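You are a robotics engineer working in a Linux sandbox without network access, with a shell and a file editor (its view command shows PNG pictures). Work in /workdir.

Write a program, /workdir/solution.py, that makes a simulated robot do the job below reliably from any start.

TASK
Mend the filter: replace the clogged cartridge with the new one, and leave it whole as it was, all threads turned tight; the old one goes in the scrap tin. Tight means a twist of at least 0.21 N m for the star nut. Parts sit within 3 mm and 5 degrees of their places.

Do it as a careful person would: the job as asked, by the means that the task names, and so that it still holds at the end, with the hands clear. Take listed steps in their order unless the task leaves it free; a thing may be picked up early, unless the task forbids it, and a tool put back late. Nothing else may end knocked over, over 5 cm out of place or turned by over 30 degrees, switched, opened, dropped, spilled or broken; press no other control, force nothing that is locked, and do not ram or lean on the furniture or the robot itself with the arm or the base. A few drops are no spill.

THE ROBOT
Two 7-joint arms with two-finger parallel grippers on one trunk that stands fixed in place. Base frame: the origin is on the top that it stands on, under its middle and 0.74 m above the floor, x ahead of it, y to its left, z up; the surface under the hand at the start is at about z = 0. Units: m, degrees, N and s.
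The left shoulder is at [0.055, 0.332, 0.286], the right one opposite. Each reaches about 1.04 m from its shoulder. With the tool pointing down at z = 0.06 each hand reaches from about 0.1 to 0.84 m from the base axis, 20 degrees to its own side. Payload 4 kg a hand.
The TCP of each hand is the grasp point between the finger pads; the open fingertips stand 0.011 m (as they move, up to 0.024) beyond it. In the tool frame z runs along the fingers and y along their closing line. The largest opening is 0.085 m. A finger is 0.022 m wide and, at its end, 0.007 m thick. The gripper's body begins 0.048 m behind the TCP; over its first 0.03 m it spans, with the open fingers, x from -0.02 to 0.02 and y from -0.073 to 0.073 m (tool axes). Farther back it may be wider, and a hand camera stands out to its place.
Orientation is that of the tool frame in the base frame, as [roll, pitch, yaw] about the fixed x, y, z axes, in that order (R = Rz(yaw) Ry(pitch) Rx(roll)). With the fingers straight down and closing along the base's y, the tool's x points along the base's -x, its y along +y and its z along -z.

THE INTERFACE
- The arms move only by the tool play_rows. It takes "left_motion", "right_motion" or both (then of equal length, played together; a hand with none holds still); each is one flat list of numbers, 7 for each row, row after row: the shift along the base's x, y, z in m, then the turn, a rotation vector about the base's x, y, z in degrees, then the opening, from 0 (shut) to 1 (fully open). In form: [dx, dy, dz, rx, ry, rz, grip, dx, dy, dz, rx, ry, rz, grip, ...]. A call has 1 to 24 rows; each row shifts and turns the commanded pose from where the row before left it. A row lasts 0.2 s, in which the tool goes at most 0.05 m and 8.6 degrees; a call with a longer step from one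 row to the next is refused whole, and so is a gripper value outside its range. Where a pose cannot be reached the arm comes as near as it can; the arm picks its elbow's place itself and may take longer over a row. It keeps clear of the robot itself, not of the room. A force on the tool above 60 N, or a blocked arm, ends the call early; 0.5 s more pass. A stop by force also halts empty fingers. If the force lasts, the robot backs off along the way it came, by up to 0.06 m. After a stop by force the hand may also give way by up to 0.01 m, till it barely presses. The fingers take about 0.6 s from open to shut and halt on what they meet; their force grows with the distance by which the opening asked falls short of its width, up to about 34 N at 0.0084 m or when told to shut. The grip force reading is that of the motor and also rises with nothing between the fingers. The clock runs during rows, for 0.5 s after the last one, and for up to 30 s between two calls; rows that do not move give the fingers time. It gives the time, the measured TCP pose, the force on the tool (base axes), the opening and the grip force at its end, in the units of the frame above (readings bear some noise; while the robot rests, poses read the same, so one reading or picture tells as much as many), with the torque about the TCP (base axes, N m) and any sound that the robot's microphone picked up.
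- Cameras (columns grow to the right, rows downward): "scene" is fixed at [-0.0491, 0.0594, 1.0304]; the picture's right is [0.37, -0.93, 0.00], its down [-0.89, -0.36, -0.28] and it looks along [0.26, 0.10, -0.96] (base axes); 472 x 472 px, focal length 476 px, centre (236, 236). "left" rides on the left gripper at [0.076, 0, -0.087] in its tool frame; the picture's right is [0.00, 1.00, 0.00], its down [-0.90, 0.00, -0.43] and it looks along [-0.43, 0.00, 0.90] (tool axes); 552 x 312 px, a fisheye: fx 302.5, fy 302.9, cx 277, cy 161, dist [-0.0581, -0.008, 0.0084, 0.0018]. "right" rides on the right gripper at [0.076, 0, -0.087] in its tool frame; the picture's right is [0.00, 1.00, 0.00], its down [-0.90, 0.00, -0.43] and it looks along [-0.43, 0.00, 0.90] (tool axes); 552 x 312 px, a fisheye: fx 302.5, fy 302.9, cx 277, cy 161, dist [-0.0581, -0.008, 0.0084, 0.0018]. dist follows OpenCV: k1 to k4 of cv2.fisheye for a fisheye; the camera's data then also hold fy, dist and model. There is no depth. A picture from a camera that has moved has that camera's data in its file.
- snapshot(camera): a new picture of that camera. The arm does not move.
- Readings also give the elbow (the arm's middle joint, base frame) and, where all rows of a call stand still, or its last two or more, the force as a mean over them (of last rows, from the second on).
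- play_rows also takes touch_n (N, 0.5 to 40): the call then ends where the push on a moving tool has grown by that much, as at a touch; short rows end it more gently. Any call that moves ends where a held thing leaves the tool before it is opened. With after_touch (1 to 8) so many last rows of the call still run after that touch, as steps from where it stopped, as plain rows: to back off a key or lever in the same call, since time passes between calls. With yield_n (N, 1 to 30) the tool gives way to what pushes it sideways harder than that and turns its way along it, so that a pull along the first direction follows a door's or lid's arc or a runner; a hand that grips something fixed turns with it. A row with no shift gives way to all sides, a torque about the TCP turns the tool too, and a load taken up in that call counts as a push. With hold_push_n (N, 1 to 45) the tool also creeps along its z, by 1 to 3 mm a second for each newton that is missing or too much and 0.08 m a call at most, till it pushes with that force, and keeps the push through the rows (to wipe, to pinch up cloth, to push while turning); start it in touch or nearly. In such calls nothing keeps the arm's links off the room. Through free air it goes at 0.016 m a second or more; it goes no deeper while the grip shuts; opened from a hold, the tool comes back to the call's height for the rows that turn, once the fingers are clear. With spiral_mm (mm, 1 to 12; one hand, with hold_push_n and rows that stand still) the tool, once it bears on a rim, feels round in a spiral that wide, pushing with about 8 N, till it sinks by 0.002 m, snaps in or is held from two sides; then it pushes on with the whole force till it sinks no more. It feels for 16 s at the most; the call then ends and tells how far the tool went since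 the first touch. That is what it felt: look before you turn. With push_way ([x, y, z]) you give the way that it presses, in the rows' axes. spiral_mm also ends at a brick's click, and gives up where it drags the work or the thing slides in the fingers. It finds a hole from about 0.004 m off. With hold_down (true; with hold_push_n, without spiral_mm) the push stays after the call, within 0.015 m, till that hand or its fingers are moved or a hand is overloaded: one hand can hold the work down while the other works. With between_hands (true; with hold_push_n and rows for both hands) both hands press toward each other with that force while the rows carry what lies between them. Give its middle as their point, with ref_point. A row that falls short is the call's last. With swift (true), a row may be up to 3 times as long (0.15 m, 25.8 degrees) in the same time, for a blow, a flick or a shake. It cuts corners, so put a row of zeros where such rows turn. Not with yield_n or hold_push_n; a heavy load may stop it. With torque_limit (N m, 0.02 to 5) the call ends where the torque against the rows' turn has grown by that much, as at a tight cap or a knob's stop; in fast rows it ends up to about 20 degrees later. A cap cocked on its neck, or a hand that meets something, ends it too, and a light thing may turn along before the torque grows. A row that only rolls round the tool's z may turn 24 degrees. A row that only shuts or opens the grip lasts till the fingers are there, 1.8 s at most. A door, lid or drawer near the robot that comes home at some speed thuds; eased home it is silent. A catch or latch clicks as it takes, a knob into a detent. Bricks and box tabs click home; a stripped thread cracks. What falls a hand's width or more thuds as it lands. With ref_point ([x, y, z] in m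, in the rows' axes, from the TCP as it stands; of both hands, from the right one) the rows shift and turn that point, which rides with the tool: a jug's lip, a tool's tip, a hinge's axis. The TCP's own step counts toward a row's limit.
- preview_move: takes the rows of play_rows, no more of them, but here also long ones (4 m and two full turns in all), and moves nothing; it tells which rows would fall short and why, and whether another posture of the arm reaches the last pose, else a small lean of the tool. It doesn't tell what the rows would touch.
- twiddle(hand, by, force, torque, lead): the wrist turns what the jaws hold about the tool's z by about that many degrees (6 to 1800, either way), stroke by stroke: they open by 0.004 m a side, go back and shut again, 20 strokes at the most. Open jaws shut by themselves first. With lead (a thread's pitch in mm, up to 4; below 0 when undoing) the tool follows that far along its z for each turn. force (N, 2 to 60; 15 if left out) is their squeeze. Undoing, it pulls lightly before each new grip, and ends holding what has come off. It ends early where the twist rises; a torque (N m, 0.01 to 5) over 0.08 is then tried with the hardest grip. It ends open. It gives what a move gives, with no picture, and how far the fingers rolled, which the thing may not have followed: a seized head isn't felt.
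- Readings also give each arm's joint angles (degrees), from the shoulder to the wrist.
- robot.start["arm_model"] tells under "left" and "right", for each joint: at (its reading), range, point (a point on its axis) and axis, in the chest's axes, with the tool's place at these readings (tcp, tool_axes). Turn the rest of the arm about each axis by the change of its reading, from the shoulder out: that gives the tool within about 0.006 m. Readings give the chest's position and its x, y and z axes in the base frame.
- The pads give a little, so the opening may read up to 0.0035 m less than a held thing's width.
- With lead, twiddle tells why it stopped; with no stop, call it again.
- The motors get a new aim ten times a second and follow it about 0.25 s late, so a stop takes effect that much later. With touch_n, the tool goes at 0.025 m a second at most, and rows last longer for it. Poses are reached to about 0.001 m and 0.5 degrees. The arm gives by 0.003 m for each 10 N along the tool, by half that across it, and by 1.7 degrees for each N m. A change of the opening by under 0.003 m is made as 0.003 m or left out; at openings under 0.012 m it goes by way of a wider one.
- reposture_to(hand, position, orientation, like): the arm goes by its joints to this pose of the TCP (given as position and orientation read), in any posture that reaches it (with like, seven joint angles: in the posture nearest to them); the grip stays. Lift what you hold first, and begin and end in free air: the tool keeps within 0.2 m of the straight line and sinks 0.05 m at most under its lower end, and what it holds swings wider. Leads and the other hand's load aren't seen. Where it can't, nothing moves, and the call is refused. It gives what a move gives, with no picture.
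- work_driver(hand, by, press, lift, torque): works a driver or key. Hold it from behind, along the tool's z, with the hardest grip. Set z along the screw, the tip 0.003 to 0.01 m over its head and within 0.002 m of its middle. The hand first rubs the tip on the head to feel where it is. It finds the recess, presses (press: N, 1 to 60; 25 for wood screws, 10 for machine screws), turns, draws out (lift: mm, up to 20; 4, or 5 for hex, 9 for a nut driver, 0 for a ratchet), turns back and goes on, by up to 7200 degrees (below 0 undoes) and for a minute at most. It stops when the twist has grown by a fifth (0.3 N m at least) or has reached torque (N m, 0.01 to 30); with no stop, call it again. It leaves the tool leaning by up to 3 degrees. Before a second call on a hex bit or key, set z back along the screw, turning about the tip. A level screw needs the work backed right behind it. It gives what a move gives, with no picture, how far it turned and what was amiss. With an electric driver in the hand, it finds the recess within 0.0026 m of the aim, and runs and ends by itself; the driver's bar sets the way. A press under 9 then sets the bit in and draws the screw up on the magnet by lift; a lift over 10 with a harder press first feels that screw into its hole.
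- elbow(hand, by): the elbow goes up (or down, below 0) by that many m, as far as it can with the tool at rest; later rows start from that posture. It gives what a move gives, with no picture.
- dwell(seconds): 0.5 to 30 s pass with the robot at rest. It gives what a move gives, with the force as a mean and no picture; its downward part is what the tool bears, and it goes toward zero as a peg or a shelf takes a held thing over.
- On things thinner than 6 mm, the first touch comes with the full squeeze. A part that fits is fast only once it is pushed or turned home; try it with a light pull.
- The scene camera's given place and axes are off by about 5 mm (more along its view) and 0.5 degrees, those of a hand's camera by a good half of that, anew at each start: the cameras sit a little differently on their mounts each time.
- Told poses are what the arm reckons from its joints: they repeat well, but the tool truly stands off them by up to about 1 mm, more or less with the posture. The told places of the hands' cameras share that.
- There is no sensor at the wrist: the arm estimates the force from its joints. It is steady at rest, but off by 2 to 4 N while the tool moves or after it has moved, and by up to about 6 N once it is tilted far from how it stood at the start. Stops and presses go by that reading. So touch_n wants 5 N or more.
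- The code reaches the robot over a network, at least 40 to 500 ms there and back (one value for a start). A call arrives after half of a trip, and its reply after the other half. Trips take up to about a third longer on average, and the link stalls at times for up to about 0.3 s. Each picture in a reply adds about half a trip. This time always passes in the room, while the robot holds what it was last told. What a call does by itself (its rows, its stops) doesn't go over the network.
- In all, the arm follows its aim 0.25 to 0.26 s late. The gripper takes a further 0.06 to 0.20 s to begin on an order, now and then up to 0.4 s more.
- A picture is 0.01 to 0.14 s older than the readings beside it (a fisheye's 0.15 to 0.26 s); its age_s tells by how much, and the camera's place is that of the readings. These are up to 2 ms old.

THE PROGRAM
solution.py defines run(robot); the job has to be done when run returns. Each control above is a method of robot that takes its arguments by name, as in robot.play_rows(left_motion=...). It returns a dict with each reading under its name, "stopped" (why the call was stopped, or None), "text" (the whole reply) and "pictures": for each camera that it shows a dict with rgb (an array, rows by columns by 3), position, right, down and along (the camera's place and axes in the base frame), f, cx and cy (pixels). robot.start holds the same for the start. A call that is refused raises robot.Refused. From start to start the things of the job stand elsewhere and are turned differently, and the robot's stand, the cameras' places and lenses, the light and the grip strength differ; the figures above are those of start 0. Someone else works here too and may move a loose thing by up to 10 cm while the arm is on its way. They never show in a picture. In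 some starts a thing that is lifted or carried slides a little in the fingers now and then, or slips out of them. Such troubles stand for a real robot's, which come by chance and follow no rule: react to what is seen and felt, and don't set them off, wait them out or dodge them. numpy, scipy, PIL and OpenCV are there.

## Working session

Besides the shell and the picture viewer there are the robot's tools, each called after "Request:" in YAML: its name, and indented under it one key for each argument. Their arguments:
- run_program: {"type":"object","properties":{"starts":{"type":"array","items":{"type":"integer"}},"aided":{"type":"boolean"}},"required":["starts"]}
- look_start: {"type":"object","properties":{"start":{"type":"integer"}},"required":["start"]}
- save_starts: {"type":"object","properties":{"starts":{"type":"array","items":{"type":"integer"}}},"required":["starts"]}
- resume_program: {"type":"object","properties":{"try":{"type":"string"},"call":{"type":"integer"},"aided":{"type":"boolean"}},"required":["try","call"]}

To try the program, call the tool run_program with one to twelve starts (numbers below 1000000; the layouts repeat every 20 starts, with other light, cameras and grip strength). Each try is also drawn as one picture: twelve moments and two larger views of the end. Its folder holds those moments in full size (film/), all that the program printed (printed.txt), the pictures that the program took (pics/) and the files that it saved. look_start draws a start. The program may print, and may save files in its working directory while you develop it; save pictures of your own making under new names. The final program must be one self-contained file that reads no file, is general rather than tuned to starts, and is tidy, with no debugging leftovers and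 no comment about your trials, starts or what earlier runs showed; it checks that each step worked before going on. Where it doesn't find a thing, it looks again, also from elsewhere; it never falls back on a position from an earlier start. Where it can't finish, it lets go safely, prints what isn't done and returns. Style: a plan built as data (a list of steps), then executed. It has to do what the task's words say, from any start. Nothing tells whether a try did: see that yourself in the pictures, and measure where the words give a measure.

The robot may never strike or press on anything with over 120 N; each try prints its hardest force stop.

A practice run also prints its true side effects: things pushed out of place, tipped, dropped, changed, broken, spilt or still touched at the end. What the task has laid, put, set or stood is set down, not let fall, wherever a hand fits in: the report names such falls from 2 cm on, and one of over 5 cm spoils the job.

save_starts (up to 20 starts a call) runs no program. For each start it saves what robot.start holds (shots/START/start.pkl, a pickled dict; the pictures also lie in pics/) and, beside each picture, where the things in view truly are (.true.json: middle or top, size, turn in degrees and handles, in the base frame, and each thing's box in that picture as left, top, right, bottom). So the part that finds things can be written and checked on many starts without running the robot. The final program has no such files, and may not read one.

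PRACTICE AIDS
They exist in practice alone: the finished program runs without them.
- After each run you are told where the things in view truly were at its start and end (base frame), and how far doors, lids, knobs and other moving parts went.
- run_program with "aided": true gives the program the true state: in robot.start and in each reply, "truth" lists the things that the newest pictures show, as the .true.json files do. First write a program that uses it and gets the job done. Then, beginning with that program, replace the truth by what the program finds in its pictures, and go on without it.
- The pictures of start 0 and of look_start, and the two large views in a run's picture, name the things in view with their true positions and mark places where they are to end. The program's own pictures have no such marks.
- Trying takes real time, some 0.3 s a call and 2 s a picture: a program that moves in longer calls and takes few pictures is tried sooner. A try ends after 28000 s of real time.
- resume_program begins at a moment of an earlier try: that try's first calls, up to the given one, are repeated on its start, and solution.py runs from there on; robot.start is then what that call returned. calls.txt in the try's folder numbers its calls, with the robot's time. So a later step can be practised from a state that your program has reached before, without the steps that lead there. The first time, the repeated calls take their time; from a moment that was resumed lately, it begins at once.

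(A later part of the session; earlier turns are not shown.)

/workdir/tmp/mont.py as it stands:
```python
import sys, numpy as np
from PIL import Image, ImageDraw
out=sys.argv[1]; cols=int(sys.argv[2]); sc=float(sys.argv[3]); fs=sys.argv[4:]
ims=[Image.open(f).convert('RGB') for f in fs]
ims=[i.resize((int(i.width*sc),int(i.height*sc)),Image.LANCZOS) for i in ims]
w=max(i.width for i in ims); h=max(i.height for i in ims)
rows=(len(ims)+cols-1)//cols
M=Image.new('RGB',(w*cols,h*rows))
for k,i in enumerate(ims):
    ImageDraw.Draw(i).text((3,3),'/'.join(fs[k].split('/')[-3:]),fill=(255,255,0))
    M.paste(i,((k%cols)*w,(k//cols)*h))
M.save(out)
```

```bash
cd /workdir; cat $(ls -d runs/* | tail -1)/printed.txt | sed 's/ q \[.*//' 
```

```text
 t 4.3 [0.3599, -0.1508, 0.2498] [179.9, -0.1, -179.9] F [-1.2, 0.2, 0.1] T [-0.08, -0.15, 0.05] w 0.0853 0.0 stop None
 t 6.5 [0.3599, -0.1497, 0.0398] [180.0, -0.1, 180.0] F [-1.8, 1.0, 1.4] T [-0.24, -0.21, 0.29] w 0.0853 0.0 stop None
zero t 7.6 [0.3594, -0.1497, 0.0401] [180.0, 0.0, -179.9] F [-1.0, 0.9, 0.9] T [-0.18, -0.07, 0.3] w 0.0853 0.0 stop None
zero t 8.7 [0.3596, -0.1498, 0.0403] [180.0, 0.0, -179.9] F [-1.0, 0.8, 0.9] T [-0.18, -0.07, 0.31] w 0.0853 0.0 stop None
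zero t 9.8 [0.3596, -0.1498, 0.0403] [180.0, 0.0, -179.9] F [-1.0, 0.8, 0.9] T [-0.18, -0.07, 0.31] w 0.0853 0.0 stop None
x0.0003 t 10.9 [0.3596, -0.1498, 0.0403] [180.0, 0.0, -179.9] F [-1.0, 0.8, 0.9] T [-0.17, -0.08, 0.31] w 0.0853 0.1 stop None
x0.0003 t 11.9 [0.3605, -0.1494, 0.0401] [180.0, 0.0, 180.0] F [-0.8, 1.4, 0.1] T [-0.24, -0.07, 0.3] w 0.0853 0.0 stop None
x0.0003 t 13.0 [0.3605, -0.1494, 0.0401] [180.0, 0.0, 180.0] F [-0.9, 1.4, 0.1] T [-0.23, -0.09, 0.31] w 0.0853 0.0 stop None
x0.0003 t 14.2 [0.3605, -0.1494, 0.0401] [180.0, 0.0, 180.0] F [-0.9, 1.5, 0.0] T [-0.25, -0.09, 0.28] w 0.0853 0.1 stop None
x-0.0003 t 15.3 [0.3605, -0.1494, 0.0401] [180.0, 0.0, 180.0] F [-0.9, 1.4, 0.0] T [-0.25, -0.08, 0.28] w 0.0853 0.1 stop None
x-0.0003 t 16.4 [0.3605, -0.1494, 0.0401] [180.0, 0.0, 180.0] F [-0.9, 1.5, 0.0] T [-0.24, -0.08, 0.28] w 0.0853 0.0 stop None
x-0.0003 t 17.5 [0.3605, -0.1494, 0.0401] [180.0, 0.0, 180.0] F [-0.9, 1.5, 0.0] T [-0.26, -0.1, 0.29] w 0.0853 0.0 stop None
x-0.0003 t 18.6 [0.3595, -0.1498, 0.0402] [180.0, 0.0, 180.0] F [-1.1, 0.5, 0.2] T [-0.12, -0.05, 0.3] w 0.0853 0.2 stop None
x0.001 t 19.7 [0.3606, -0.1494, 0.0401] [180.0, 0.0, 180.0] F [-1.4, -0.2, 0.1] T [-0.01, -0.12, 0.26] w 0.0853 0.1 stop None
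x0.001 t 20.8 [0.362, -0.1501, 0.0401] [180.0, 0.0, 180.0] F [-1.4, 0.0, 0.4] T [-0.03, -0.17, 0.2] w 0.0853 0.0 stop None
x0.001 t 21.9 [0.3627, -0.1497, 0.04] [180.0, 0.0, 180.0] F [-0.9, 0.3, 1.4] T [-0.1, -0.08, 0.27] w 0.0853 0.0 stop None
x-0.001 t 23.0 [0.3618, -0.15, 0.04] [180.0, 0.0, 180.0] F [-1.2, -0.6, 0.3] T [0.09, -0.1, 0.24] w 0.0853 0.1 stop None
x-0.001 t 24.1 [0.3605, -0.1494, 0.0397] [180.0, 0.0, -179.9] F [-0.1, -1.2, 0.9] T [0.15, 0.09, 0.16] w 0.0853 0.1 stop None
x-0.001 t 25.2 [0.3596, -0.1498, 0.0398] [180.0, 0.0, -179.9] F [0.2, -0.4, 0.8] T [0.04, 0.09, 0.17] w 0.0853 0.0 stop None
g1 t 26.4 [0.3596, -0.1497, 0.0398] [180.0, 0.0, 180.0] F [0.2, -0.4, 0.8] T [0.03, 0.09, 0.17] w 0.0853 0.0 stop None
touch t 31.2 [0.3602, -0.1499, 0.0106] [180.0, -0.1, 180.0] F [-1.0, 0.1, 1.6] T [-0.05, -0.28, 0.26] w 0.0853 0.7 stop stopped in row 17 (right hand): the force on the tool changed by as much as was asked; the commanded pose now lies on the row's line, as far along as the tool got
time_s: 31.2
left_position: [0.3501, 0.4493, 0.3995]
left_orientation: [-180.0, 0.1, -179.9]
left_contact_force: [-2.1, -1.2, 0.6]
left_ft_torque: [0.07, -0.34, 0.05]
left_width: 0.0853
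left_finger_force: 0.0
left_joint angles: [-88.7, 29.4, -105.9, 88.2, 28.6, 99.2, 165.6]
left_elbow: [0.0512, 0.53
 t 32.3 [0.3597, -0.1505, 0.0355] [179.9, 0.0, 180.0] F [-1.7, 0.3, -0.2] T [-0.09, -0.24, 0.34] w 0.0853 0.0 stop None
g0.8 t 33.9 [0.3598, -0.1505, 0.035] [180.0, 0.0, 180.0] F [-1.7, 0.3, -0.2] T [-0.1, -0.24, 0.35] w 0.0684 0.1 stop None
touch t 37.8 [0.3592, -0.1505, 0.0167] [180.0, 0.0, 180.0] F [-0.6, 0.3, 1.3] T [-0.1, -0.02, 0.26] w 0.0684 0.2 stop stopped in row 12 (right hand): the force on the tool changed by as much as was asked; the commanded pose now lies on the row's line, as far along as the tool got

 t 38.9 [0.3606, -0.1498, 0.0349] [179.9, 0.0, -179.9] F [-0.1, -0.7, -0.7] T [-0.03, 0.0, 0.21] w 0.0684 0.1 stop None
g0.7 t 40.2 [0.3606, -0.1497, 0.0349] [180.0, 0.0, 180.0] F [0.1, -1.0, -0.7] T [0.04, 0.03, 0.22] w 0.0592 0.0 stop None
touch t 43.8 [0.3606, -0.1495, 0.019] [180.0, 0.0, -179.9] F [-0.3, 0.1, 1.5] T [0.09, 0.0, 0.23] w 0.0592 0.1 stop stopped in row 11 (right hand): the force on the tool changed by as much as was asked; the commanded pose now lies on the row's line, as far along as the tool got

 t 44.9 [0.3599, -0.1499, 0.0355] [179.9, 0.1, 179.5] F [0.6, -0.4, -0.9] T [-0.01, 0.22, 0.17] w 0.0592 0.0 stop None
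g0.55 t 46.4 [0.3599, -0.1498, 0.035] [179.9, 0.0, 179.6] F [0.7, -0.4, -1.0] T [0.0, 0.24, 0.16] w 0.0472 0.0 stop None
touch t 49.7 [0.3599, -0.1496, 0.0212] [-179.8, 0.1, 179.9] F [0.0, -0.3, 2.6] T [0.13, 0.08, 0.24] w 0.0472 0.2 stop stopped in row 9 (right hand): the force on the tool changed by as much as was asked; the commanded pose now lies on the row's line, as far along as the tool got

 t 50.8 [0.3598, -0.1507, 0.035] [-179.8, 0.1, 179.9] F [-0.4, 1.2, 0.7] T [-0.13, -0.12, 0.19] w 0.0472 0.1 stop None
g0.45 t 52.1 [0.3597, -0.1502, 0.035] [-179.8, 0.1, 179.9] F [-0.3, 1.2, 0.7] T [-0.12, -0.09, 0.2] w 0.0384 0.1 stop None
touch t 55.6 [0.3605, -0.1503, 0.0225] [179.8, -0.1, 179.8] F [1.3, 0.0, 2.7] T [-0.02, 0.16, 0.32] w 0.0384 0.3 stop stopped in row 9 (right hand): the force on the tool changed by as much as was asked; the commanded pose now lies on the row's line, as far along as the tool got

 t 56.7 [0.3595, -0.1502, 0.0357] [-179.7, 0.1, -179.6] F [-0.2, 0.3, -0.7] T [-0.05, -0.13, 0.29] w 0.0384 0.1 stop None
g0.35 t 58.0 [0.3594, -0.15, 0.0352] [-179.7, 0.1, -179.6] F [0.0, -0.1, -0.4] T [0.01, -0.09, 0.3] w 0.0291 0.0 stop None
touch t 61.3 [0.3592, -0.1499, 0.0236] [-179.8, 0.1, -179.6] F [-1.5, -1.2, 1.4] T [0.09, -0.19, 0.36] w 0.0291 0.2 stop stopped in row 8 (right hand): the force on the tool changed by as much as was asked; the commanded pose now lies on the row's line, as far along as the tool got

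 t 62.4 [0.36, -0.1497, 0.0352] [179.8, -0.1, 179.9] F [-0.3, -0.5, -0.2] T [-0.11, -0.07, 0.25] w 0.0291 0.0 stop None
g0.25 t 63.7 [0.36, -0.1497, 0.0348] [179.8, -0.1, 179.9] F [-0.2, -0.4, -0.2] T [-0.1, -0.07, 0.25] w 0.0212 0.2 stop None
touch t 66.7 [0.3602, -0.1498, 0.024] [179.8, -0.1, 179.9] F [-0.8, -1.4, 2.1] T [0.17, -0.12, 0.25] w 0.0212 0.1 stop stopped in row 8 (right hand): the force on the tool changed by as much as was asked; the commanded pose now lies on the row's line, as far along as the tool got

 t 67.9 [0.3598, -0.1501, 0.0353] [179.8, 0.0, 179.9] F [1.0, -0.1, -0.9] T [-0.09, 0.2, 0.37] w 0.0212 0.1 stop None
g0 t 69.2 [0.3597, -0.15, 0.0349] [-179.8, 0.1, 179.9] F [0.7, 0.2, 0.1] T [-0.15, 0.16, 0.34] w 0.0 24.4 stop None
touch t 72.2 [0.3602, -0.1499, 0.024] [-179.8, 0.1, 179.9] F [0.2, -0.5, 2.4] T [0.03, 0.05, 0.31] w 0.0 23.7 stop stopped in row 8 (right hand): the force on the tool changed by as much as was asked; the commanded pose now lies on the row's line, as far along as the tool got

 t 73.3 [0.36, -0.1509, 0.0355] [179.8, 0.0, 179.9] F [-0.4, -0.6, 0.2] T [0.17, -0.01, 0.35] w 0.0 25.2 stop None
 t 75.6 [0.3596, -0.1496, 0.2498] [179.7, 0.1, 179.9] F [-0.6, 0.4, -0.4] T [-0.1, 0.05, 0.39] w 0.0467 0.0 stop None
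 t 78.0 [0.3105, -0.0078, 0.2298] [-179.8, -0.3, -179.7] F [-0.6, 0.4, 1.0] T [-0.12, -0.09, 0.31] w 0.0467 0.0 stop None
 t 80.0 [0.3102, -0.0084, 0.181] [-179.8, 0.1, 179.9] F [-0.2, 1.6, 0.9] T [-0.25, 0.02, 0.23] w 0.0467 0.1 stop None
 t 81.8 [0.3091, -0.0078, 0.1802] [179.9, 0.0, -179.8] F [0.1, 0.2, 0.2] T [-0.02, -0.01, 0.2] w 0.0467 0.1 stop None
time_s: 154.0
left_position: [0.3501, 0.4493, 0.3995]
left_orientation: [-180.0, 0.1, -179.9]
left_contact_force: [-1.6, -0.8, 0.8]
left_mean force: [-1.55, -0.81, 0.82]
left_ft_torque: [0.03, -0.26, 0.06]
left_width: 0.0853
left_finger_force: 0.0
left_joint angles: [-88.7, 29.5, -105.9, 88.2, 28.6, 99.2, 165.5]
left_elbow: [0.0512, 0.5322, 0.6552]
right_position: [0.3095, -0.0079, 0.1828]
right_o
 t 154.0 [0.3095, -0.0079, 0.1828] [179.5, -0.4, 179.9] F [-0.6, 0.1, 0.0] T [0.03, -0.01, 0.31] w 0.0448 0.1 stop None
[{'name': 'star nut', 'centre': [0.31, 0.108, 0.163], 'size': [0.03, 0.03, 0.018], 'yaw': -90.0, 'tilt': 0, 'foot_top_z': [0.154, 0.172]}, {'name': 'star nut', 'centre': [0.31, -0.008, 0.165], 'size': [0.03, 0.03, 0.018], 'yaw': -91.0, 'tilt': 0, 'foot_top_z': [0.156, 0.174]}]
time_s: 225.8
left_position: [0.3501, 0.4493, 0.3995]
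left_orientation: [-180.0, 0.1, -179.9]
left_contact_force: [-1.5, -0.9, 0.6]
left_mean force: [-1.42, -0.86, 0.6]
left_ft_torque: [0.04, -0.26, 0.05]
left_width: 0.0853
left_finger_force: 0.0
left_joint angles: [-88.7, 29.5, -106.0, 88.2, 28.7, 99.3, 165.5]
left_elbow: [0.0512, 0.5322, 0.6552]
right_position: [0.3095, -0.0079, 0.1854]
right_or
 t 225.8 [0.3095, -0.0079, 0.1854] [179.7, -0.5, 179.9] F [-0.2, 0.5, -0.2] T [-0.13, -0.05, 0.26] w 0.0444 0.0 stop None
[{'name': 'star nut', 'centre': [0.31, 0.108, 0.163], 'size': [0.03, 0.03, 0.018], 'yaw': -90.0, 'tilt': 0, 'foot_top_z': [0.154, 0.172]}, {'name': 'star nut', 'centre': [0.31, -0.008, 0.168], 'size': [0.03, 0.03, 0.018], 'yaw': -90.0, 'tilt': 0, 'foot_top_z': [0.159, 0.177]}]
time_s: 296.2
left_position: [0.3501, 0.4493, 0.3995]
left_orientation: [-180.0, 0.1, -179.9]
left_contact_force: [-1.5, -0.7, 0.7]
left_mean force: [-1.44, -0.67, 0.68]
left_ft_torque: [0.0, -0.25, 0.04]
left_width: 0.0853
left_finger_force: 0.0
left_joint angles: [-88.7, 29.6, -106.0, 88.2, 28.7, 99.3, 165.4]
left_elbow: [0.051, 0.5329, 0.655]
right_position: [0.3101, -0.0076, 0.1882]
right_orie
 t 296.2 [0.3101, -0.0076, 0.1882] [-179.5, -0.9, -179.3] F [1.1, 0.6, 0.8] T [-0.02, 0.27, 0.22] w 0.0444 0.0 stop None
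[{'name': 'star nut', 'centre': [0.31, 0.108, 0.163], 'size': [0.03, 0.03, 0.018], 'yaw': -90.0, 'tilt': 0, 'foot_top_z': [0.154, 0.172]}, {'name': 'star nut', 'centre': [0.31, -0.008, 0.17], 'size': [0.03, 0.03, 0.018], 'yaw': -90.0, 'tilt': 0, 'foot_top_z': [0.161, 0.179]}]
time_s: 318.5
left_position: [0.3501, 0.4493, 0.3995]
left_orientation: [-180.0, 0.1, -179.9]
left_contact_force: [-1.3, -0.7, 0.7]
left_ft_torque: [0.0, -0.22, 0.04]
left_width: 0.0853
left_finger_force: 0.1
left_joint angles: [-88.6, 29.6, -106.0, 88.2, 28.7, 99.3, 165.4]
left_elbow: [0.051, 0.5329, 0.655]
right_position: [0.3101, -0.0084, 0.1943]
right_orientation: [179.1, -0.4, -89.5]
right_co
 t 318.5 [0.3101, -0.0084, 0.1943] [179.1, -0.4, -89.5] F [0.3, 0.4, 0.9] T [-0.13, 0.06, 0.23] w 0.03 33.9 stop it has come off its thread and is still held
[{'name': 'star nut', 'centre': [0.31, 0.108, 0.163], 'size': [0.03, 0.03, 0.018], 'yaw': -90.0, 'tilt': 0, 'foot_top_z': [0.154, 0.172]}, {'name': 'star nut', 'centre': [0.31, -0.008, 0.175], 'size': [0.03, 0.03, 0.018], 'yaw': -180.0, 'tilt': 2, 'foot_top_z': [0.166, 0.185]}]
time_s: 363.5
left_position: [0.3501, 0.4493, 0.3995]
left_orientation: [-180.0, 0.1, -179.9]
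left_contact_force: [-1.3, -0.7, 0.6]
left_mean force: [-1.24, -0.74, 0.64]
left_ft_torque: [-0.02, -0.24, 0.04]
left_width: 0.0853
left_finger_force: 0.0
left_joint angles: [-88.6, 29.6, -106.1, 88.2, 28.8, 99.3, 165.3]
left_elbow: [0.051, 0.5329, 0.655]
right_position: [0.3096, -0.0072, 0.1964]
right_or
 t 363.5 [0.3096, -0.0072, 0.1964] [-179.1, 0.0, 114.2] F [-0.6, 0.3, -0.1] T [-0.01, -0.09, 0.25] w 0.0444 0.1 stop the twist at the wrist rose to the torque asked for
[{'name': 'star nut', 'centre': [0.31, 0.108, 0.163], 'size': [0.03, 0.03, 0.018], 'yaw': -90.0, 'tilt': 0, 'foot_top_z': [0.154, 0.172]}, {'name': 'star nut', 'centre': [0.31, -0.008, 0.17], 'size': [0.03, 0.03, 0.018], 'yaw': -179.0, 'tilt': 0, 'foot_top_z': [0.161, 0.179]}]
```

```bash
cd /workdir; cat > lib0.py <<'E'
import numpy as np, cv2, json, pickle, time
from scipy.spatial.transform import Rotation as Rot
DOWN=np.diag([-1.,1.,-1.])
def Rz(a): return Rot.from_euler('z',a,degrees=True).as_matrix()
def Ry(a): return Rot.from_euler('y',a,degrees=True).as_matrix()
def Rx(a): return Rot.from_euler('x',a,degrees=True).as_matrix()
def tip(w): return float(np.interp(w,[0,.021,.029,.038,.047,.059,.068,.0853],[.0242,.0242,.0238,.0227,.0214,.0192,.0169,.0108]))
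class A:
    def __init__(s,robot,h):
        s.r=robot; s.h=h; s.last=robot.start; s.g=1. if s.last[h+'_width']>0.08 else (0. if s.last[h+'_finger_force']>10 else s.last[h+'_width']/0.085); s.sync()
    def sync(s): s.p=s.pos(); s.R=s.rot()
    def pos(s): return np.array(s.last[s.h+'_position'],float)
    def rot(s): return Rot.from_euler('xyz',s.last[s.h+'_orientation'],degrees=True).as_matrix()
    def F(s): return np.array(s.last[s.h+'_contact_force'],float)
    def show(s,tag=''):
        l=s.last;h=s.h
        extra={k:v for k,v in l.items() if not k.startswith(('left','right','chest','text','truth','pict','time','stopped'))}
        print(tag,'t',l['time_s'],l[h+'_position'],l[h+'_orientation'],'F',l[h+'_contact_force'],'T',l[h+'_ft_torque'][2],'w',l[h+'_width'],l[h+'_finger_force'],'stop',l['stopped'],extra or '', 'q', [round(x) for x in l[h+'_joint angles']])
    def rows(s,rows,**k):
        while rows:
            part,rows=rows[:24],rows[24:]
            s.last=s.r.play_rows(**{s.h+'_motion':[float(x) for r in part for x in r]},**k)
            s.g=part[-1][6]
            if s.last['stopped'] or 'hold_push_n' in k or 'yield_n' in k:
                s.sync(); break
            for r in part:
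                s.p=s.p+np.array(r[:3]); s.R=Rot.from_rotvec(r[3:6],degrees=True).as_matrix()@s.R
        return s.last
    def line(s,p,R=None,g=None,step=0.04):
        d=np.array(p)-s.p
        rv=np.zeros(3) if R is None else Rot.from_matrix(R@s.R.T).as_rotvec(degrees=True)
        n=int(max(1,np.ceil(np.linalg.norm(d)/step),np.ceil(np.linalg.norm(rv)/8.4)))
        return [[*(d/n),*(rv/n),s.g if g is None else g]]*n
    def go(s,p,R=None,g=None,step=0.04,**k):
        return s.rows(s.line(p,R,g,step),**k)
    def rollrows(s,a,g,step=23.5):
        n=int(np.ceil(abs(a)/step))
        return [[0,0,0,0,0,a/n,g]]*n
    def grip(s,g): return s.rows([[0,0,0,0,0,0,g]])
    def snap(s,c=None): return s.r.snapshot(camera=c or s.h)
    def truth(s,name,c=None):
        return [(t['centre'],t['yaw'],t['tilt']) for t in s.snap(c)['truth'] if t['name']==name]
E
cat > body.py <<'E'
def run(robot):
    L=A(robot,'left'); a=A(robot,'right')
    c=np.array([0.31,0.05])
    L.go([0.35,0.45,0.4],DOWN)
    n=np.array([c[0],c[1]-0.058])
    G=0.5
    a.go([*n,0.25],DOWN,g=G); a.show()
    a.rows(a.rollrows(-270,G)); a.show('rolled')
    a.go([*n,0.1805],step=0.015); a.show()
    for i in range(11):
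        a.rows([[0,0,0,0,0,0,0]]+a.rollrows(135,0)+[[0,0,0.00094,0,0,0,0]]+a.rollrows(135,0)); a.show('turned %d'%i)
        f0=a.F()
        a.rows([[0,0,0.002,0,0,0,0]]); a.show('pull')
        if i>5: print(a.truth('star nut'))
        if i>0 and a.F()[2]-f0[2]>-2.5:
            break
        a.rows([[0,0,-0.002,0,0,0,0],[0,0,0,0,0,0,G]]+a.rollrows(-270,G)); a.show('back')
    a.go(a.p+[0,0,0.02],step=0.005); a.show('lift'); print(a.truth('star nut'))
E
cat lib0.py body.py > solution.py
```

```text
(no output)
```

Request:
run_program:
  starts: [0]
  aided: true

```text
start 0: the program ran to its end; ended at 75 s after 23 calls; force stops 0; side effects: flt nut1 is still touched; picture: runs/004_start0/film.png
truly, at the start (base frame, m): new cartridge middle [0.204, -0.147, 0.049], turned -167.0 degrees; clear sleeve middle [0.31, 0.05, 0.087], turned -90.0 degrees; filter head middle [0.31, 0.05, 0.155], turned -90.0 degrees; star nut middle [0.31, 0.108, 0.163], turned -90.0 degrees; star nut middle [0.31, -0.008, 0.163], turned -90.0 degrees; clogged cartridge middle [0.31, 0.05, 0.087], turned -90.0 degrees; flt scrap top [0.232, 0.348, 0.004], turned -53.0 degrees; wine filter leaflet middle [0.535, 0.167, 0.133], turned -103.0 degrees; scrap tin middle [0.232, 0.348, 0.02], turned -53.0 degrees
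truly, at the end (base frame, m): new cartridge middle [0.204, -0.147, 0.049], turned -167.0 degrees; clear sleeve middle [0.31, 0.05, 0.087], turned -90.0 degrees; filter head middle [0.31, 0.05, 0.156], turned -90.0 degrees; star nut middle [0.31, 0.108, 0.163], turned -90.0 degrees; star nut middle [0.31, -0.008, 0.169], turned 92.0 degrees; clogged cartridge middle [0.31, 0.05, 0.087], turned -90.0 degrees; flt scrap top [0.232, 0.348, 0.004], turned -53.0 degrees; wine filter leaflet middle [0.535, 0.167, 0.133], turned -103.0 degrees; scrap tin middle [0.232, 0.348, 0.02], turned -53.0 degrees
l t 17.8 [0.3089, -0.0081, 0.1812] [179.7, -0.1, -179.4] F [-6.6, 2.2, -4.0] T 0.2 w 0.03 33.8 stop None  q [7, 63, -98, 104, 62, 90, 68]
back t 22.7 [0.3095, -0.0075, 0.181] [-180.0, 0.0, -90.1] F [-0.3, 0.5, 0.0] T 0.28 w 0.0423 0.0 stop None  q [102, 56, 98, 107, -56, 87, -84]
turned 1 t 27.4 [0.3095, -0.0079, 0.1821] [179.7, 0.0, -179.9] F [-6.5, 2.0, 0.5] T 0.33 w 0.03 33.8 stop None  q [7, 63, -98, 103, 62, 90, 68]
pull t 28.5 [0.3095, -0.008, 0.1821] [179.7, -0.1, -179.9] F [-6.3, 3.5, -3.7] T 0.31 w 0.03 33.7 stop None  q [7, 63, -98, 103, 62, 90, 68]
back t 33.4 [0.3096, -0.0075, 0.1823] [-180.0, 0.0, -90.0] F [0.4, -1.0, -0.9] T 0.3 w 0.0423 0.0 stop None  q [102, 56, 98, 106, -56, 87, -84]
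turned 2 t 38.5 [0.3093, -0.0078, 0.1832] [179.7, 0.1, -179.9] F [-6.2, 2.8, 0.3] T 0.32 w 0.03 33.5 stop None  q [7, 63, -98, 103, 62, 90, 68]
pull t 39.5 [0.3093, -0.0078, 0.1832] [179.7, 0.1, -179.9] F [-5.5, 3.9, -4.0] T 0.29 w 0.03 33.3 stop None  q [7, 63, -98, 103, 62, 90, 68]
back t 44.7 [0.3094, -0.0076, 0.1833] [-179.9, -0.2, -90.2] F [0.3, -0.2, -0.5] T 0.27 w 0.0423 0.0 stop None  q [102, 56, 98, 106, -56, 87, -85]
turned 3 t 49.4 [0.3094, -0.0081, 0.1845] [179.7, 0.1, -179.9] F [-4.2, 3.5, 0.0] T 0.22 w 0.03 33.8 stop None  q [7, 63, -98, 103, 62, 90, 68]
pull t 50.5 [0.3094, -0.0081, 0.1845] [179.7, 0.0, -179.9] F [-4.3, 4.7, -2.7] T 0.23 w 0.03 33.8 stop None  q [7, 63, -98, 103, 62, 90, 68]
back t 55.4 [0.3097, -0.0082, 0.1842] [-179.8, -0.1, -90.3] F [-0.1, 0.3, 1.2] T 0.32 w 0.0423 0.1 stop None  q [102, 56, 98, 106, -56, 87, -85]
turned 4 t 60.3 [0.3095, -0.0079, 0.1851] [179.7, -0.1, -179.8] F [-6.2, 2.6, 0.4] T 0.29 w 0.03 33.6 stop None  q [7, 62, -98, 103, 62, 90, 69]
pull t 61.4 [0.3096, -0.0079, 0.1851] [179.7, -0.2, -179.8] F [-5.8, 4.1, -4.2] T 0.31 w 0.03 33.7 stop None  q [6, 62, -98, 103, 61, 90, 69]
back t 66.5 [0.3099, -0.0078, 0.1854] [-179.9, -0.2, -90.3] F [-0.6, -0.3, -0.9] T 0.21 w 0.0423 0.1 stop None  q [102, 56, 98, 106, -55, 87, -85]
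turned 5 t 71.3 [0.309, -0.0079, 0.1864] [179.7, 0.1, -179.8] F [-4.7, 2.1, 0.4] T 0.2 w 0.03 34.0 stop None  q [7, 62, -98, 103, 62, 90, 68]
pull t 72.4 [0.3091, -0.0079, 0.1864] [179.6, 0.0, -179.8] F [-4.6, 3.3, -1.5] T 0.22 w 0.03 33.9 stop None  q [6, 62, -98, 103, 62, 90, 68]
lift t 74.1 [0.3094, -0.008, 0.1873] [179.5, -0.5, -179.8] F [-1.4, 10.2, -34.8] T 0.21 w 0.03 35.1 stop None  q [6, 62, -98, 103, 61, 90, 69]
[([0.31, 0.108, 0.163], -90.0, 0), ([0.31, -0.008, 0.169], 92.0, 0)]
```

```bash
cd /workdir; cat $(ls -d runs/* | tail -1)/printed.txt; tail -2 $(ls -d runs/* | tail -1)/calls.txt 
```

```text
 t 4.5 [0.3091, -0.0079, 0.2502] [-179.9, -0.2, -180.0] F [-1.2, -0.1, -0.3] T 0.03 w 0.0428 0.0 stop None  q [47, 17, -6, 97, 2, 66, 126]
rolled t 9.6 [0.3096, -0.0088, 0.2502] [179.9, -0.3, -90.2] F [-0.6, -0.6, 0.7] T 0.19 w 0.0428 0.0 stop None  q [103, 52, 102, 99, -50, 94, -89]
 t 11.5 [0.3099, -0.009, 0.1806] [179.8, -0.4, -90.1] F [0.2, 0.4, 1.0] T 0.34 w 0.0428 0.0 stop None  q [102, 57, 97, 106, -56, 87, -84]
turned 0 t 16.6 [0.3089, -0.0082, 0.1812] [179.7, -0.1, -179.5] F [-7.4, 1.4, 0.6] T 0.21 w 0.03 33.6 stop None  q [7, 63, -98, 104, 62, 90, 68]
pull t 17.8 [0.3089, -0.0081, 0.1812] [179.7, -0.1, -179.4] F [-6.6, 2.2, -4.0] T 0.2 w 0.03 33.8 stop None  q [7, 63, -98, 104, 62, 90, 68]
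back t 22.7 [0.3095, -0.0075, 0.181] [-180.0, 0.0, -90.1] F [-0.3, 0.5, 0.0] T 0.28 w 0.0423 0.0 stop None  q [102, 56, 98, 107, -56, 87, -84]
turned 1 t 27.4 [0.3095, -0.0079, 0.1821] [179.7, 0.0, -179.9] F [-6.5, 2.0, 0.5] T 0.33 w 0.03 33.8 stop None  q [7, 63, -98, 103, 62, 90, 68]
pull t 28.5 [0.3095, -0.008, 0.1821] [179.7, -0.1, -179.9] F [-6.3, 3.5, -3.7] T 0.31 w 0.03 33.7 stop None  q [7, 63, -98, 103, 62, 90, 68]
back t 33.4 [0.3096, -0.0075, 0.1823] [-180.0, 0.0, -90.0] F [0.4, -1.0, -0.9] T 0.3 w 0.0423 0.0 stop None  q [102, 56, 98, 106, -56, 87, -84]
turned 2 t 38.5 [0.3093, -0.0078, 0.1832] [179.7, 0.1, -179.9] F [-6.2, 2.8, 0.3] T 0.32 w 0.03 33.5 stop None  q [7, 63, -98, 103, 62, 90, 68]
pull t 39.5 [0.3093, -0.0078, 0.1832] [179.7, 0.1, -179.9] F [-5.5, 3.9, -4.0] T 0.29 w 0.03 33.3 stop None  q [7, 63, -98, 103, 62, 90, 68]
back t 44.7 [0.3094, -0.0076, 0.1833] [-179.9, -0.2, -90.2] F [0.3, -0.2, -0.5] T 0.27 w 0.0423 0.0 stop None  q [102, 56, 98, 106, -56, 87, -85]
turned 3 t 49.4 [0.3094, -0.0081, 0.1845] [179.7, 0.1, -179.9] F [-4.2, 3.5, 0.0] T 0.22 w 0.03 33.8 stop None  q [7, 63, -98, 103, 62, 90, 68]
pull t 50.5 [0.3094, -0.0081, 0.1845] [179.7, 0.0, -179.9] F [-4.3, 4.7, -2.7] T 0.23 w 0.03 33.8 stop None  q [7, 63, -98, 103, 62, 90, 68]
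back t 55.4 [0.3097, -0.0082, 0.1842] [-179.8, -0.1, -90.3] F [-0.1, 0.3, 1.2] T 0.32 w 0.0423 0.1 stop None  q [102, 56, 98, 106, -56, 87, -85]
turned 4 t 60.3 [0.3095, -0.0079, 0.1851] [179.7, -0.1, -179.8] F [-6.2, 2.6, 0.4] T 0.29 w 0.03 33.6 stop None  q [7, 62, -98, 103, 62, 90, 69]
pull t 61.4 [0.3096, -0.0079, 0.1851] [179.7, -0.2, -179.8] F [-5.8, 4.1, -4.2] T 0.31 w 0.03 33.7 stop None  q [6, 62, -98, 103, 61, 90, 69]
back t 66.5 [0.3099, -0.0078, 0.1854] [-179.9, -0.2, -90.3] F [-0.6, -0.3, -0.9] T 0.21 w 0.0423 0.1 stop None  q [102, 56, 98, 106, -55, 87, -85]
turned 5 t 71.3 [0.309, -0.0079, 0.1864] [179.7, 0.1, -179.8] F [-4.7, 2.1, 0.4] T 0.2 w 0.03 34.0 stop None  q [7, 62, -98, 103, 62, 90, 68]
pull t 72.4 [0.3091, -0.0079, 0.1864] [179.6, 0.0, -179.8] F [-4.6, 3.3, -1.5] T 0.22 w 0.03 33.9 stop None  q [6, 62, -98, 103, 62, 90, 68]
lift t 74.1 [0.3094, -0.008, 0.1873] [179.5, -0.5, -179.8] F [-1.4, 10.2, -34.8] T 0.21 w 0.03 35.1 stop None  q [6, 62, -98, 103, 61, 90, 69]
[([0.31, 0.108, 0.163], -90.0, 0), ([0.31, -0.008, 0.169], 92.0, 0)]
22 74.1 s play_rows
23 74.5 s snapshot
```

```bash
cd /workdir; cat > body.py <<'E'
def run(robot):
    a=A(robot,'right'); G=0.5
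    n=np.array([0.31,-0.008])
    a.p[:2]=n; a.R=DOWN.copy()
    for i in range(5):
        a.rows([[0,0,0,0,0,0,G]]+a.rollrows(-270,G))
        a.rows([[0,0,0,0,0,0,0]]+a.rollrows(135,0)+[[0,0,0.00094,0,0,0,0]]+a.rollrows(135,0)); a.show('turned %d'%i)
        print(a.truth('star nut'))
        z0=a.pos()[2]
        a.rows([[0,0,0.005,0,0,0,0]]); a.show('pull')
        if a.pos()[2]-z0>0.003: break
        a.rows([[0,0,-0.005,0,0,0,0]])
    a.go(a.p+[0,0,0.02],step=0.005); a.show('lift'); print(a.truth('star nut'))
    a.go([*n,0.26]); a.snap()
    a.go([*n,0.2]); a.show('back'); a.snap()
    for off in [(0,0),(0,0.001),(0,0.002),(0,0.003),(0,0.005),(0,-0.002),(0.002,0),(-0.002,0)]:
        a.go([*(n+off),0.198]); a.show('over')
        a.go([*(n+off),0.182],step=0.001,touch_n=6); a.show('touch %s'%(off,)); print(a.truth('star nut'))
        a.go([*(n+off),0.198]); a.show('up')
E
cat lib0.py body.py > solution.py
```

```text
(no output)
```

Request:
resume_program:
  try: "004_start0"
  call: 20
  aided: true

```text
start 0: the program ran to its end; ended at 161 s after 52 calls; force stops 0; side effects: flt nut1 is still touched; picture: runs/005_start0/film.png
truly, at the start (base frame, m): new cartridge middle [0.204, -0.147, 0.049], turned -167.0 degrees; clear sleeve middle [0.31, 0.05, 0.087], turned -90.0 degrees; filter head middle [0.31, 0.05, 0.155], turned -90.0 degrees; star nut middle [0.31, 0.108, 0.163], turned -90.0 degrees; star nut middle [0.31, -0.008, 0.163], turned -90.0 degrees; clogged cartridge middle [0.31, 0.05, 0.087], turned -90.0 degrees; flt scrap top [0.232, 0.348, 0.004], turned -53.0 degrees; wine filter leaflet middle [0.535, 0.167, 0.133], turned -103.0 degrees; scrap tin middle [0.232, 0.348, 0.02], turned -53.0 degrees
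truly, at the end (base frame, m): new cartridge middle [0.204, -0.147, 0.049], turned -167.0 degrees; clear sleeve middle [0.31, 0.05, 0.087], turned -90.0 degrees; filter head middle [0.31, 0.05, 0.156], turned -90.0 degrees; star nut middle [0.31, 0.108, 0.163], turned -90.0 degrees; star nut middle [0.31, -0.009, 0.181], turned -171.0 degrees; clogged cartridge middle [0.31, 0.05, 0.087], turned -90.0 degrees; flt scrap top [0.232, 0.348, 0.004], turned -53.0 degrees; wine filter leaflet middle [0.535, 0.167, 0.133], turned -103.0 degrees; scrap tin middle [0.232, 0.348, 0.02], turned -53.0 degrees
t 141.7 [0.3104, -0.0031, 0.1946] [179.9, 0.0, 179.9] F [0.0, -0.1, 0.9] T 0.26 w 0.0296 34.0 stop stopped in row 8 (right hand): the force on the tool changed by as much as was asked; the commanded pose now lies on the row's line, as far along as the tool got  q [7, 60, -97, 101, 60, 90, 70]
[([0.31, 0.108, 0.163], -90.0, 0), ([0.312, -0.003, 0.177], -171.0, 0)]
up t 143.4 [0.31, -0.0035, 0.1982] [179.9, 0.1, 179.9] F [0.5, -0.4, -1.1] T 0.25 w 0.0296 34.2 stop None  q [7, 60, -97, 101, 60, 90, 70]
over t 144.5 [0.3095, -0.0104, 0.1982] [179.9, 0.0, 179.9] F [0.7, 1.0, -0.3] T 0.24 w 0.0296 33.9 stop None  q [6, 60, -97, 102, 59, 90, 70]
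touch (0, -0.002) t 146.7 [0.3098, -0.0099, 0.1947] [179.9, 0.0, 179.9] F [-0.5, -0.5, 1.8] T 0.23 w 0.0296 33.8 stop stopped in row 7 (right hand): the force on the tool changed by as much as was asked; the commanded pose now lies on the row's line, as far along as the tool got  q [6, 60, -97, 102, 60, 90, 70]
[([0.31, 0.108, 0.163], -90.0, 0), ([0.312, -0.01, 0.177], -171.0, 0)]
up t 148.4 [0.3097, -0.0102, 0.198] [179.9, 0.1, 179.9] F [-0.1, -0.1, -0.3] T 0.18 w 0.0296 34.1 stop None  q [6, 60, -97, 102, 59, 90, 70]
over t 149.5 [0.3116, -0.0083, 0.1976] [179.9, 0.0, 179.9] F [-0.5, -0.2, -0.2] T 0.26 w 0.0296 33.9 stop None  q [6, 60, -97, 102, 59, 90, 70]
touch (0.002, 0) t 151.9 [0.3116, -0.0082, 0.1945] [179.9, 0.0, 179.9] F [-0.9, -0.7, 1.1] T 0.32 w 0.0296 33.2 stop stopped in row 7 (right hand): the force on the tool changed by as much as was asked; the commanded pose now lies on the row's line, as far along as the tool got  q [6, 60, -96, 102, 60, 90, 70]
[([0.31, 0.108, 0.163], -90.0, 0), ([0.314, -0.008, 0.177], -171.0, 0)]
up t 153.6 [0.3125, -0.0078, 0.1978] [179.9, 0.0, 179.9] F [0.0, 0.6, 0.2] T 0.29 w 0.0296 33.1 stop None  q [6, 60, -97, 102, 59, 90, 70]
over t 154.7 [0.3086, -0.0085, 0.1974] [179.9, 0.1, 179.9] F [0.0, 0.8, 0.5] T 0.3 w 0.0296 33.7 stop None  q [6, 60, -97, 102, 59, 90, 70]
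touch (-0.002, 0) t 158.7 [0.308, -0.0078, 0.1879] [179.9, 0.1, 179.9] F [-0.3, 1.4, 1.7] T 0.19 w 0.0296 33.6 stop stopped in row 15 (right hand): the force on the tool changed by as much as was asked; the commanded pose now lies on the row's line, as far along as the tool got  q [6, 60, -96, 103, 60, 88, 69]
[([0.31, 0.108, 0.163], -90.0, 0), ([0.31, -0.008, 0.17], -171.0, 0)]
up t 160.6 [0.3085, -0.0088, 0.1983] [179.9, 0.0, 179.9] F [0.2, 0.5, -1.0] T 0.3 w 0.0296 33.4 stop None  q [6, 59, -97, 102, 59, 89, 70]
```

```bash
cd /workdir; cat $(ls -d runs/* | tail -1)/printed.txt | sed 's/ q \[.*//'; tail -2 $(ls -d runs/* | tail -1)/calls.txt; ls $(ls -d runs/* | tail -1)/pics 
```

```text
turned 0 t 81.7 [0.3087, -0.008, 0.1871] [179.7, -0.1, -179.4] F [-8.3, 3.6, 0.5] T 0.16 w 0.03 33.8 stop None 
[([0.31, 0.108, 0.163], -90.0, 0), ([0.31, -0.008, 0.17], 3.0, 0)]
pull t 83.4 [0.3087, -0.0079, 0.1871] [179.8, -0.3, -179.4] F [-7.5, 6.0, -10.2] T 0.16 w 0.03 33.3 stop None 
turned 1 t 94.9 [0.3085, -0.008, 0.1874] [179.7, -0.2, -179.7] F [-6.7, 1.2, -0.3] T 0.17 w 0.0296 34.1 stop None 
[([0.31, 0.108, 0.163], -90.0, 0), ([0.31, -0.008, 0.17], -86.0, 0)]
pull t 96.5 [0.3086, -0.008, 0.1875] [179.6, -0.4, -179.7] F [-5.7, 4.4, -11.6] T 0.16 w 0.0296 33.9 stop None 
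turned 2 t 107.8 [0.3088, -0.0081, 0.1905] [179.4, 0.0, -179.8] F [-3.3, -0.2, 1.3] T 0.21 w 0.0296 33.5 stop None 
[([0.31, 0.108, 0.163], -90.0, 0), ([0.311, -0.008, 0.173], -175.0, 1)]
pull t 110.2 [0.3098, -0.0088, 0.1944] [179.7, 0.1, 179.9] F [-1.0, 0.8, 2.1] T 0.19 w 0.0296 33.8 stop None 
lift t 112.0 [0.3095, -0.0089, 0.2126] [179.7, 0.1, 179.9] F [0.7, 0.6, -1.6] T 0.18 w 0.0296 33.9 stop None 
[([0.31, 0.108, 0.163], -90.0, 0), ([0.311, -0.009, 0.195], -175.0, 0)]
back t 115.7 [0.309, -0.0088, 0.1976] [179.9, 0.1, 179.9] F [-0.4, -0.7, 1.5] T 0.19 w 0.0296 33.3 stop None 
over t 118.2 [0.3099, -0.0082, 0.1975] [179.9, 0.0, 179.9] F [0.3, -0.8, 0.6] T 0.27 w 0.0296 33.3 stop None 
touch (0, 0) t 120.9 [0.3088, -0.0079, 0.1927] [179.9, 0.0, 179.9] F [0.7, -0.2, 0.0] T 0.22 w 0.0296 34.0 stop stopped in row 9 (right hand): the force on the tool changed by as much as was asked; the commanded pose now lies on the row's line, as far along as the tool got 
[([0.31, 0.108, 0.163], -90.0, 0), ([0.311, -0.008, 0.175], -171.0, 0)]
up t 122.6 [0.3109, -0.0084, 0.1982] [179.9, 0.0, 179.9] F [-0.4, -0.5, -0.9] T 0.14 w 0.0296 34.2 stop None 
over t 123.7 [0.3108, -0.0074, 0.1982] [179.9, 0.1, 179.9] F [-0.2, -0.6, -0.4] T 0.18 w 0.0296 33.7 stop None 
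touch (0, 0.001) t 126.2 [0.3108, -0.0071, 0.1948] [179.9, 0.0, 179.9] F [-0.5, -0.9, 1.3] T 0.21 w 0.0296 34.0 stop stopped in row 8 (right hand): the force on the tool changed by as much as was asked; the commanded pose now lies on the row's line, as far along as the tool got 
[([0.31, 0.108, 0.163], -90.0, 0), ([0.313, -0.007, 0.177], -171.0, 0)]
up t 127.9 [0.31, -0.0079, 0.1979] [179.9, 0.1, 179.9] F [0.9, 0.1, -0.3] T 0.18 w 0.0296 33.9 stop None 
over t 129.0 [0.3101, -0.0062, 0.1974] [179.9, 0.0, 179.9] F [-0.2, -0.1, -0.2] T 0.22 w 0.0296 33.9 stop None 
touch (0, 0.002) t 131.4 [0.3101, -0.0061, 0.1948] [179.9, 0.0, 179.9] F [0.6, -0.4, 1.2] T 0.25 w 0.0296 34.2 stop stopped in row 7 (right hand): the force on the tool changed by as much as was asked; the commanded pose now lies on the row's line, as far along as the tool got 
[([0.31, 0.108, 0.163], -90.0, 0), ([0.312, -0.006, 0.177], -171.0, 0)]
up t 133.1 [0.3103, -0.006, 0.1977] [179.9, 0.1, 179.9] F [-0.3, -0.2, -2.2] T 0.23 w 0.0296 33.8 stop None 
over t 134.2 [0.3096, -0.0049, 0.1974] [179.9, 0.0, 179.9] F [0.3, 0.2, -2.3] T 0.25 w 0.0296 34.5 stop None 
touch (0, 0.003) t 136.4 [0.3098, -0.0048, 0.1945] [179.9, 0.0, 179.9] F [0.5, -0.5, 0.1] T 0.38 w 0.0296 33.8 stop stopped in row 7 (right hand): the force on the tool changed by as much as was asked; the commanded pose now lies on the row's line, as far along as the tool got 
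[([0.31, 0.108, 0.163], -90.0, 0), ([0.312, -0.005, 0.177], -171.0, 0)]
up t 138.2 [0.3104, -0.006, 0.1977] [179.9, 0.0, 179.9] F [0.2, -0.1, 0.7] T 0.33 w 0.0296 33.8 stop None 
over t 139.2 [0.3103, -0.0035, 0.1986] [179.9, 0.0, 179.9] F [-0.3, -1.2, 0.3] T 0.27 w 0.0296 33.7 stop None 
touch (0, 0.005) t 141.7 [0.3104, -0.0031, 0.1946] [179.9, 0.0, 179.9] F [0.0, -0.1, 0.9] T 0.26 w 0.0296 34.0 stop stopped in row 8 (right hand): the force on the tool changed by as much as was asked; the commanded pose now lies on the row's line, as far along as the tool got 
[([0.31, 0.108, 0.163], -90.0, 0), ([0.312, -0.003, 0.177], -171.0, 0)]
up t 143.4 [0.31, -0.0035, 0.1982] [179.9, 0.1, 179.9] F [0.5, -0.4, -1.1] T 0.25 w 0.0296 34.2 stop None 
over t 144.5 [0.3095, -0.0104, 0.1982] [179.9, 0.0, 179.9] F [0.7, 1.0, -0.3] T 0.24 w 0.0296 33.9 stop None 
touch (0, -0.002) t 146.7 [0.3098, -0.0099, 0.1947] [179.9, 0.0, 179.9] F [-0.5, -0.5, 1.8] T 0.23 w 0.0296 33.8 stop stopped in row 7 (right hand): the force on the tool changed by as much as was asked; the commanded pose now lies on the row's line, as far along as the tool got 
[([0.31, 0.108, 0.163], -90.0, 0), ([0.312, -0.01, 0.177], -171.0, 0)]
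up t 148.4 [0.3097, -0.0102, 0.198] [179.9, 0.1, 179.9] F [-0.1, -0.1, -0.3] T 0.18 w 0.0296 34.1 stop None 
over t 149.5 [0.3116, -0.0083, 0.1976] [179.9, 0.0, 179.9] F [-0.5, -0.2, -0.2] T 0.26 w 0.0296 33.9 stop None 
touch (0.002, 0) t 151.9 [0.3116, -0.0082, 0.1945] [179.9, 0.0, 179.9] F [-0.9, -0.7, 1.1] T 0.32 w 0.0296 33.2 stop stopped in row 7 (right hand): the force on the tool changed by as much as was asked; the commanded pose now lies on the row's line, as far along as the tool got 
[([0.31, 0.108, 0.163], -90.0, 0), ([0.314, -0.008, 0.177], -171.0, 0)]
up t 153.6 [0.3125, -0.0078, 0.1978] [179.9, 0.0, 179.9] F [0.0, 0.6, 0.2] T 0.29 w 0.0296 33.1 stop None 
over t 154.7 [0.3086, -0.0085, 0.1974] [179.9, 0.1, 179.9] F [0.0, 0.8, 0.5] T 0.3 w 0.0296 33.7 stop None 
touch (-0.002, 0) t 158.7 [0.308, -0.0078, 0.1879] [179.9, 0.1, 179.9] F [-0.3, 1.4, 1.7] T 0.19 w 0.0296 33.6 stop stopped in row 15 (right hand): the force on the tool changed by as much as was asked; the commanded pose now lies on the row's line, as far along as the tool got 
[([0.31, 0.108, 0.163], -90.0, 0), ([0.31, -0.008, 0.17], -171.0, 0)]
up t 160.6 [0.3085, -0.0088, 0.1983] [179.9, 0.0, 179.9] F [0.2, 0.5, -1.0] T 0.3 w 0.0296 33.4 stop None 
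71 159.1 s snapshot
72 160.6 s play_rows
034_right.json
034_right.png
041_right.json
041_right.png
048_right.json
048_right.png
052_right.json
052_right.png
054_right.json
054_right.png
056_right.json
056_right.png
060_right.json
060_right.png
065_right.json
065_right.png
070_right.json
070_right.png
074_right.json
074_right.png
079_right.json
079_right.png
084_right.json
084_right.png
088_right.json
088_right.png
093_right.json
093_right.png
```

```bash
cd /workdir; P=runs/005_start0/pics; python3 tmp/mont.py tmp/m.png 2 1.7 $P/048_right.png $P/052_right.png $P/054_right.png $P/093_right.png
```

```text
(no output)
```

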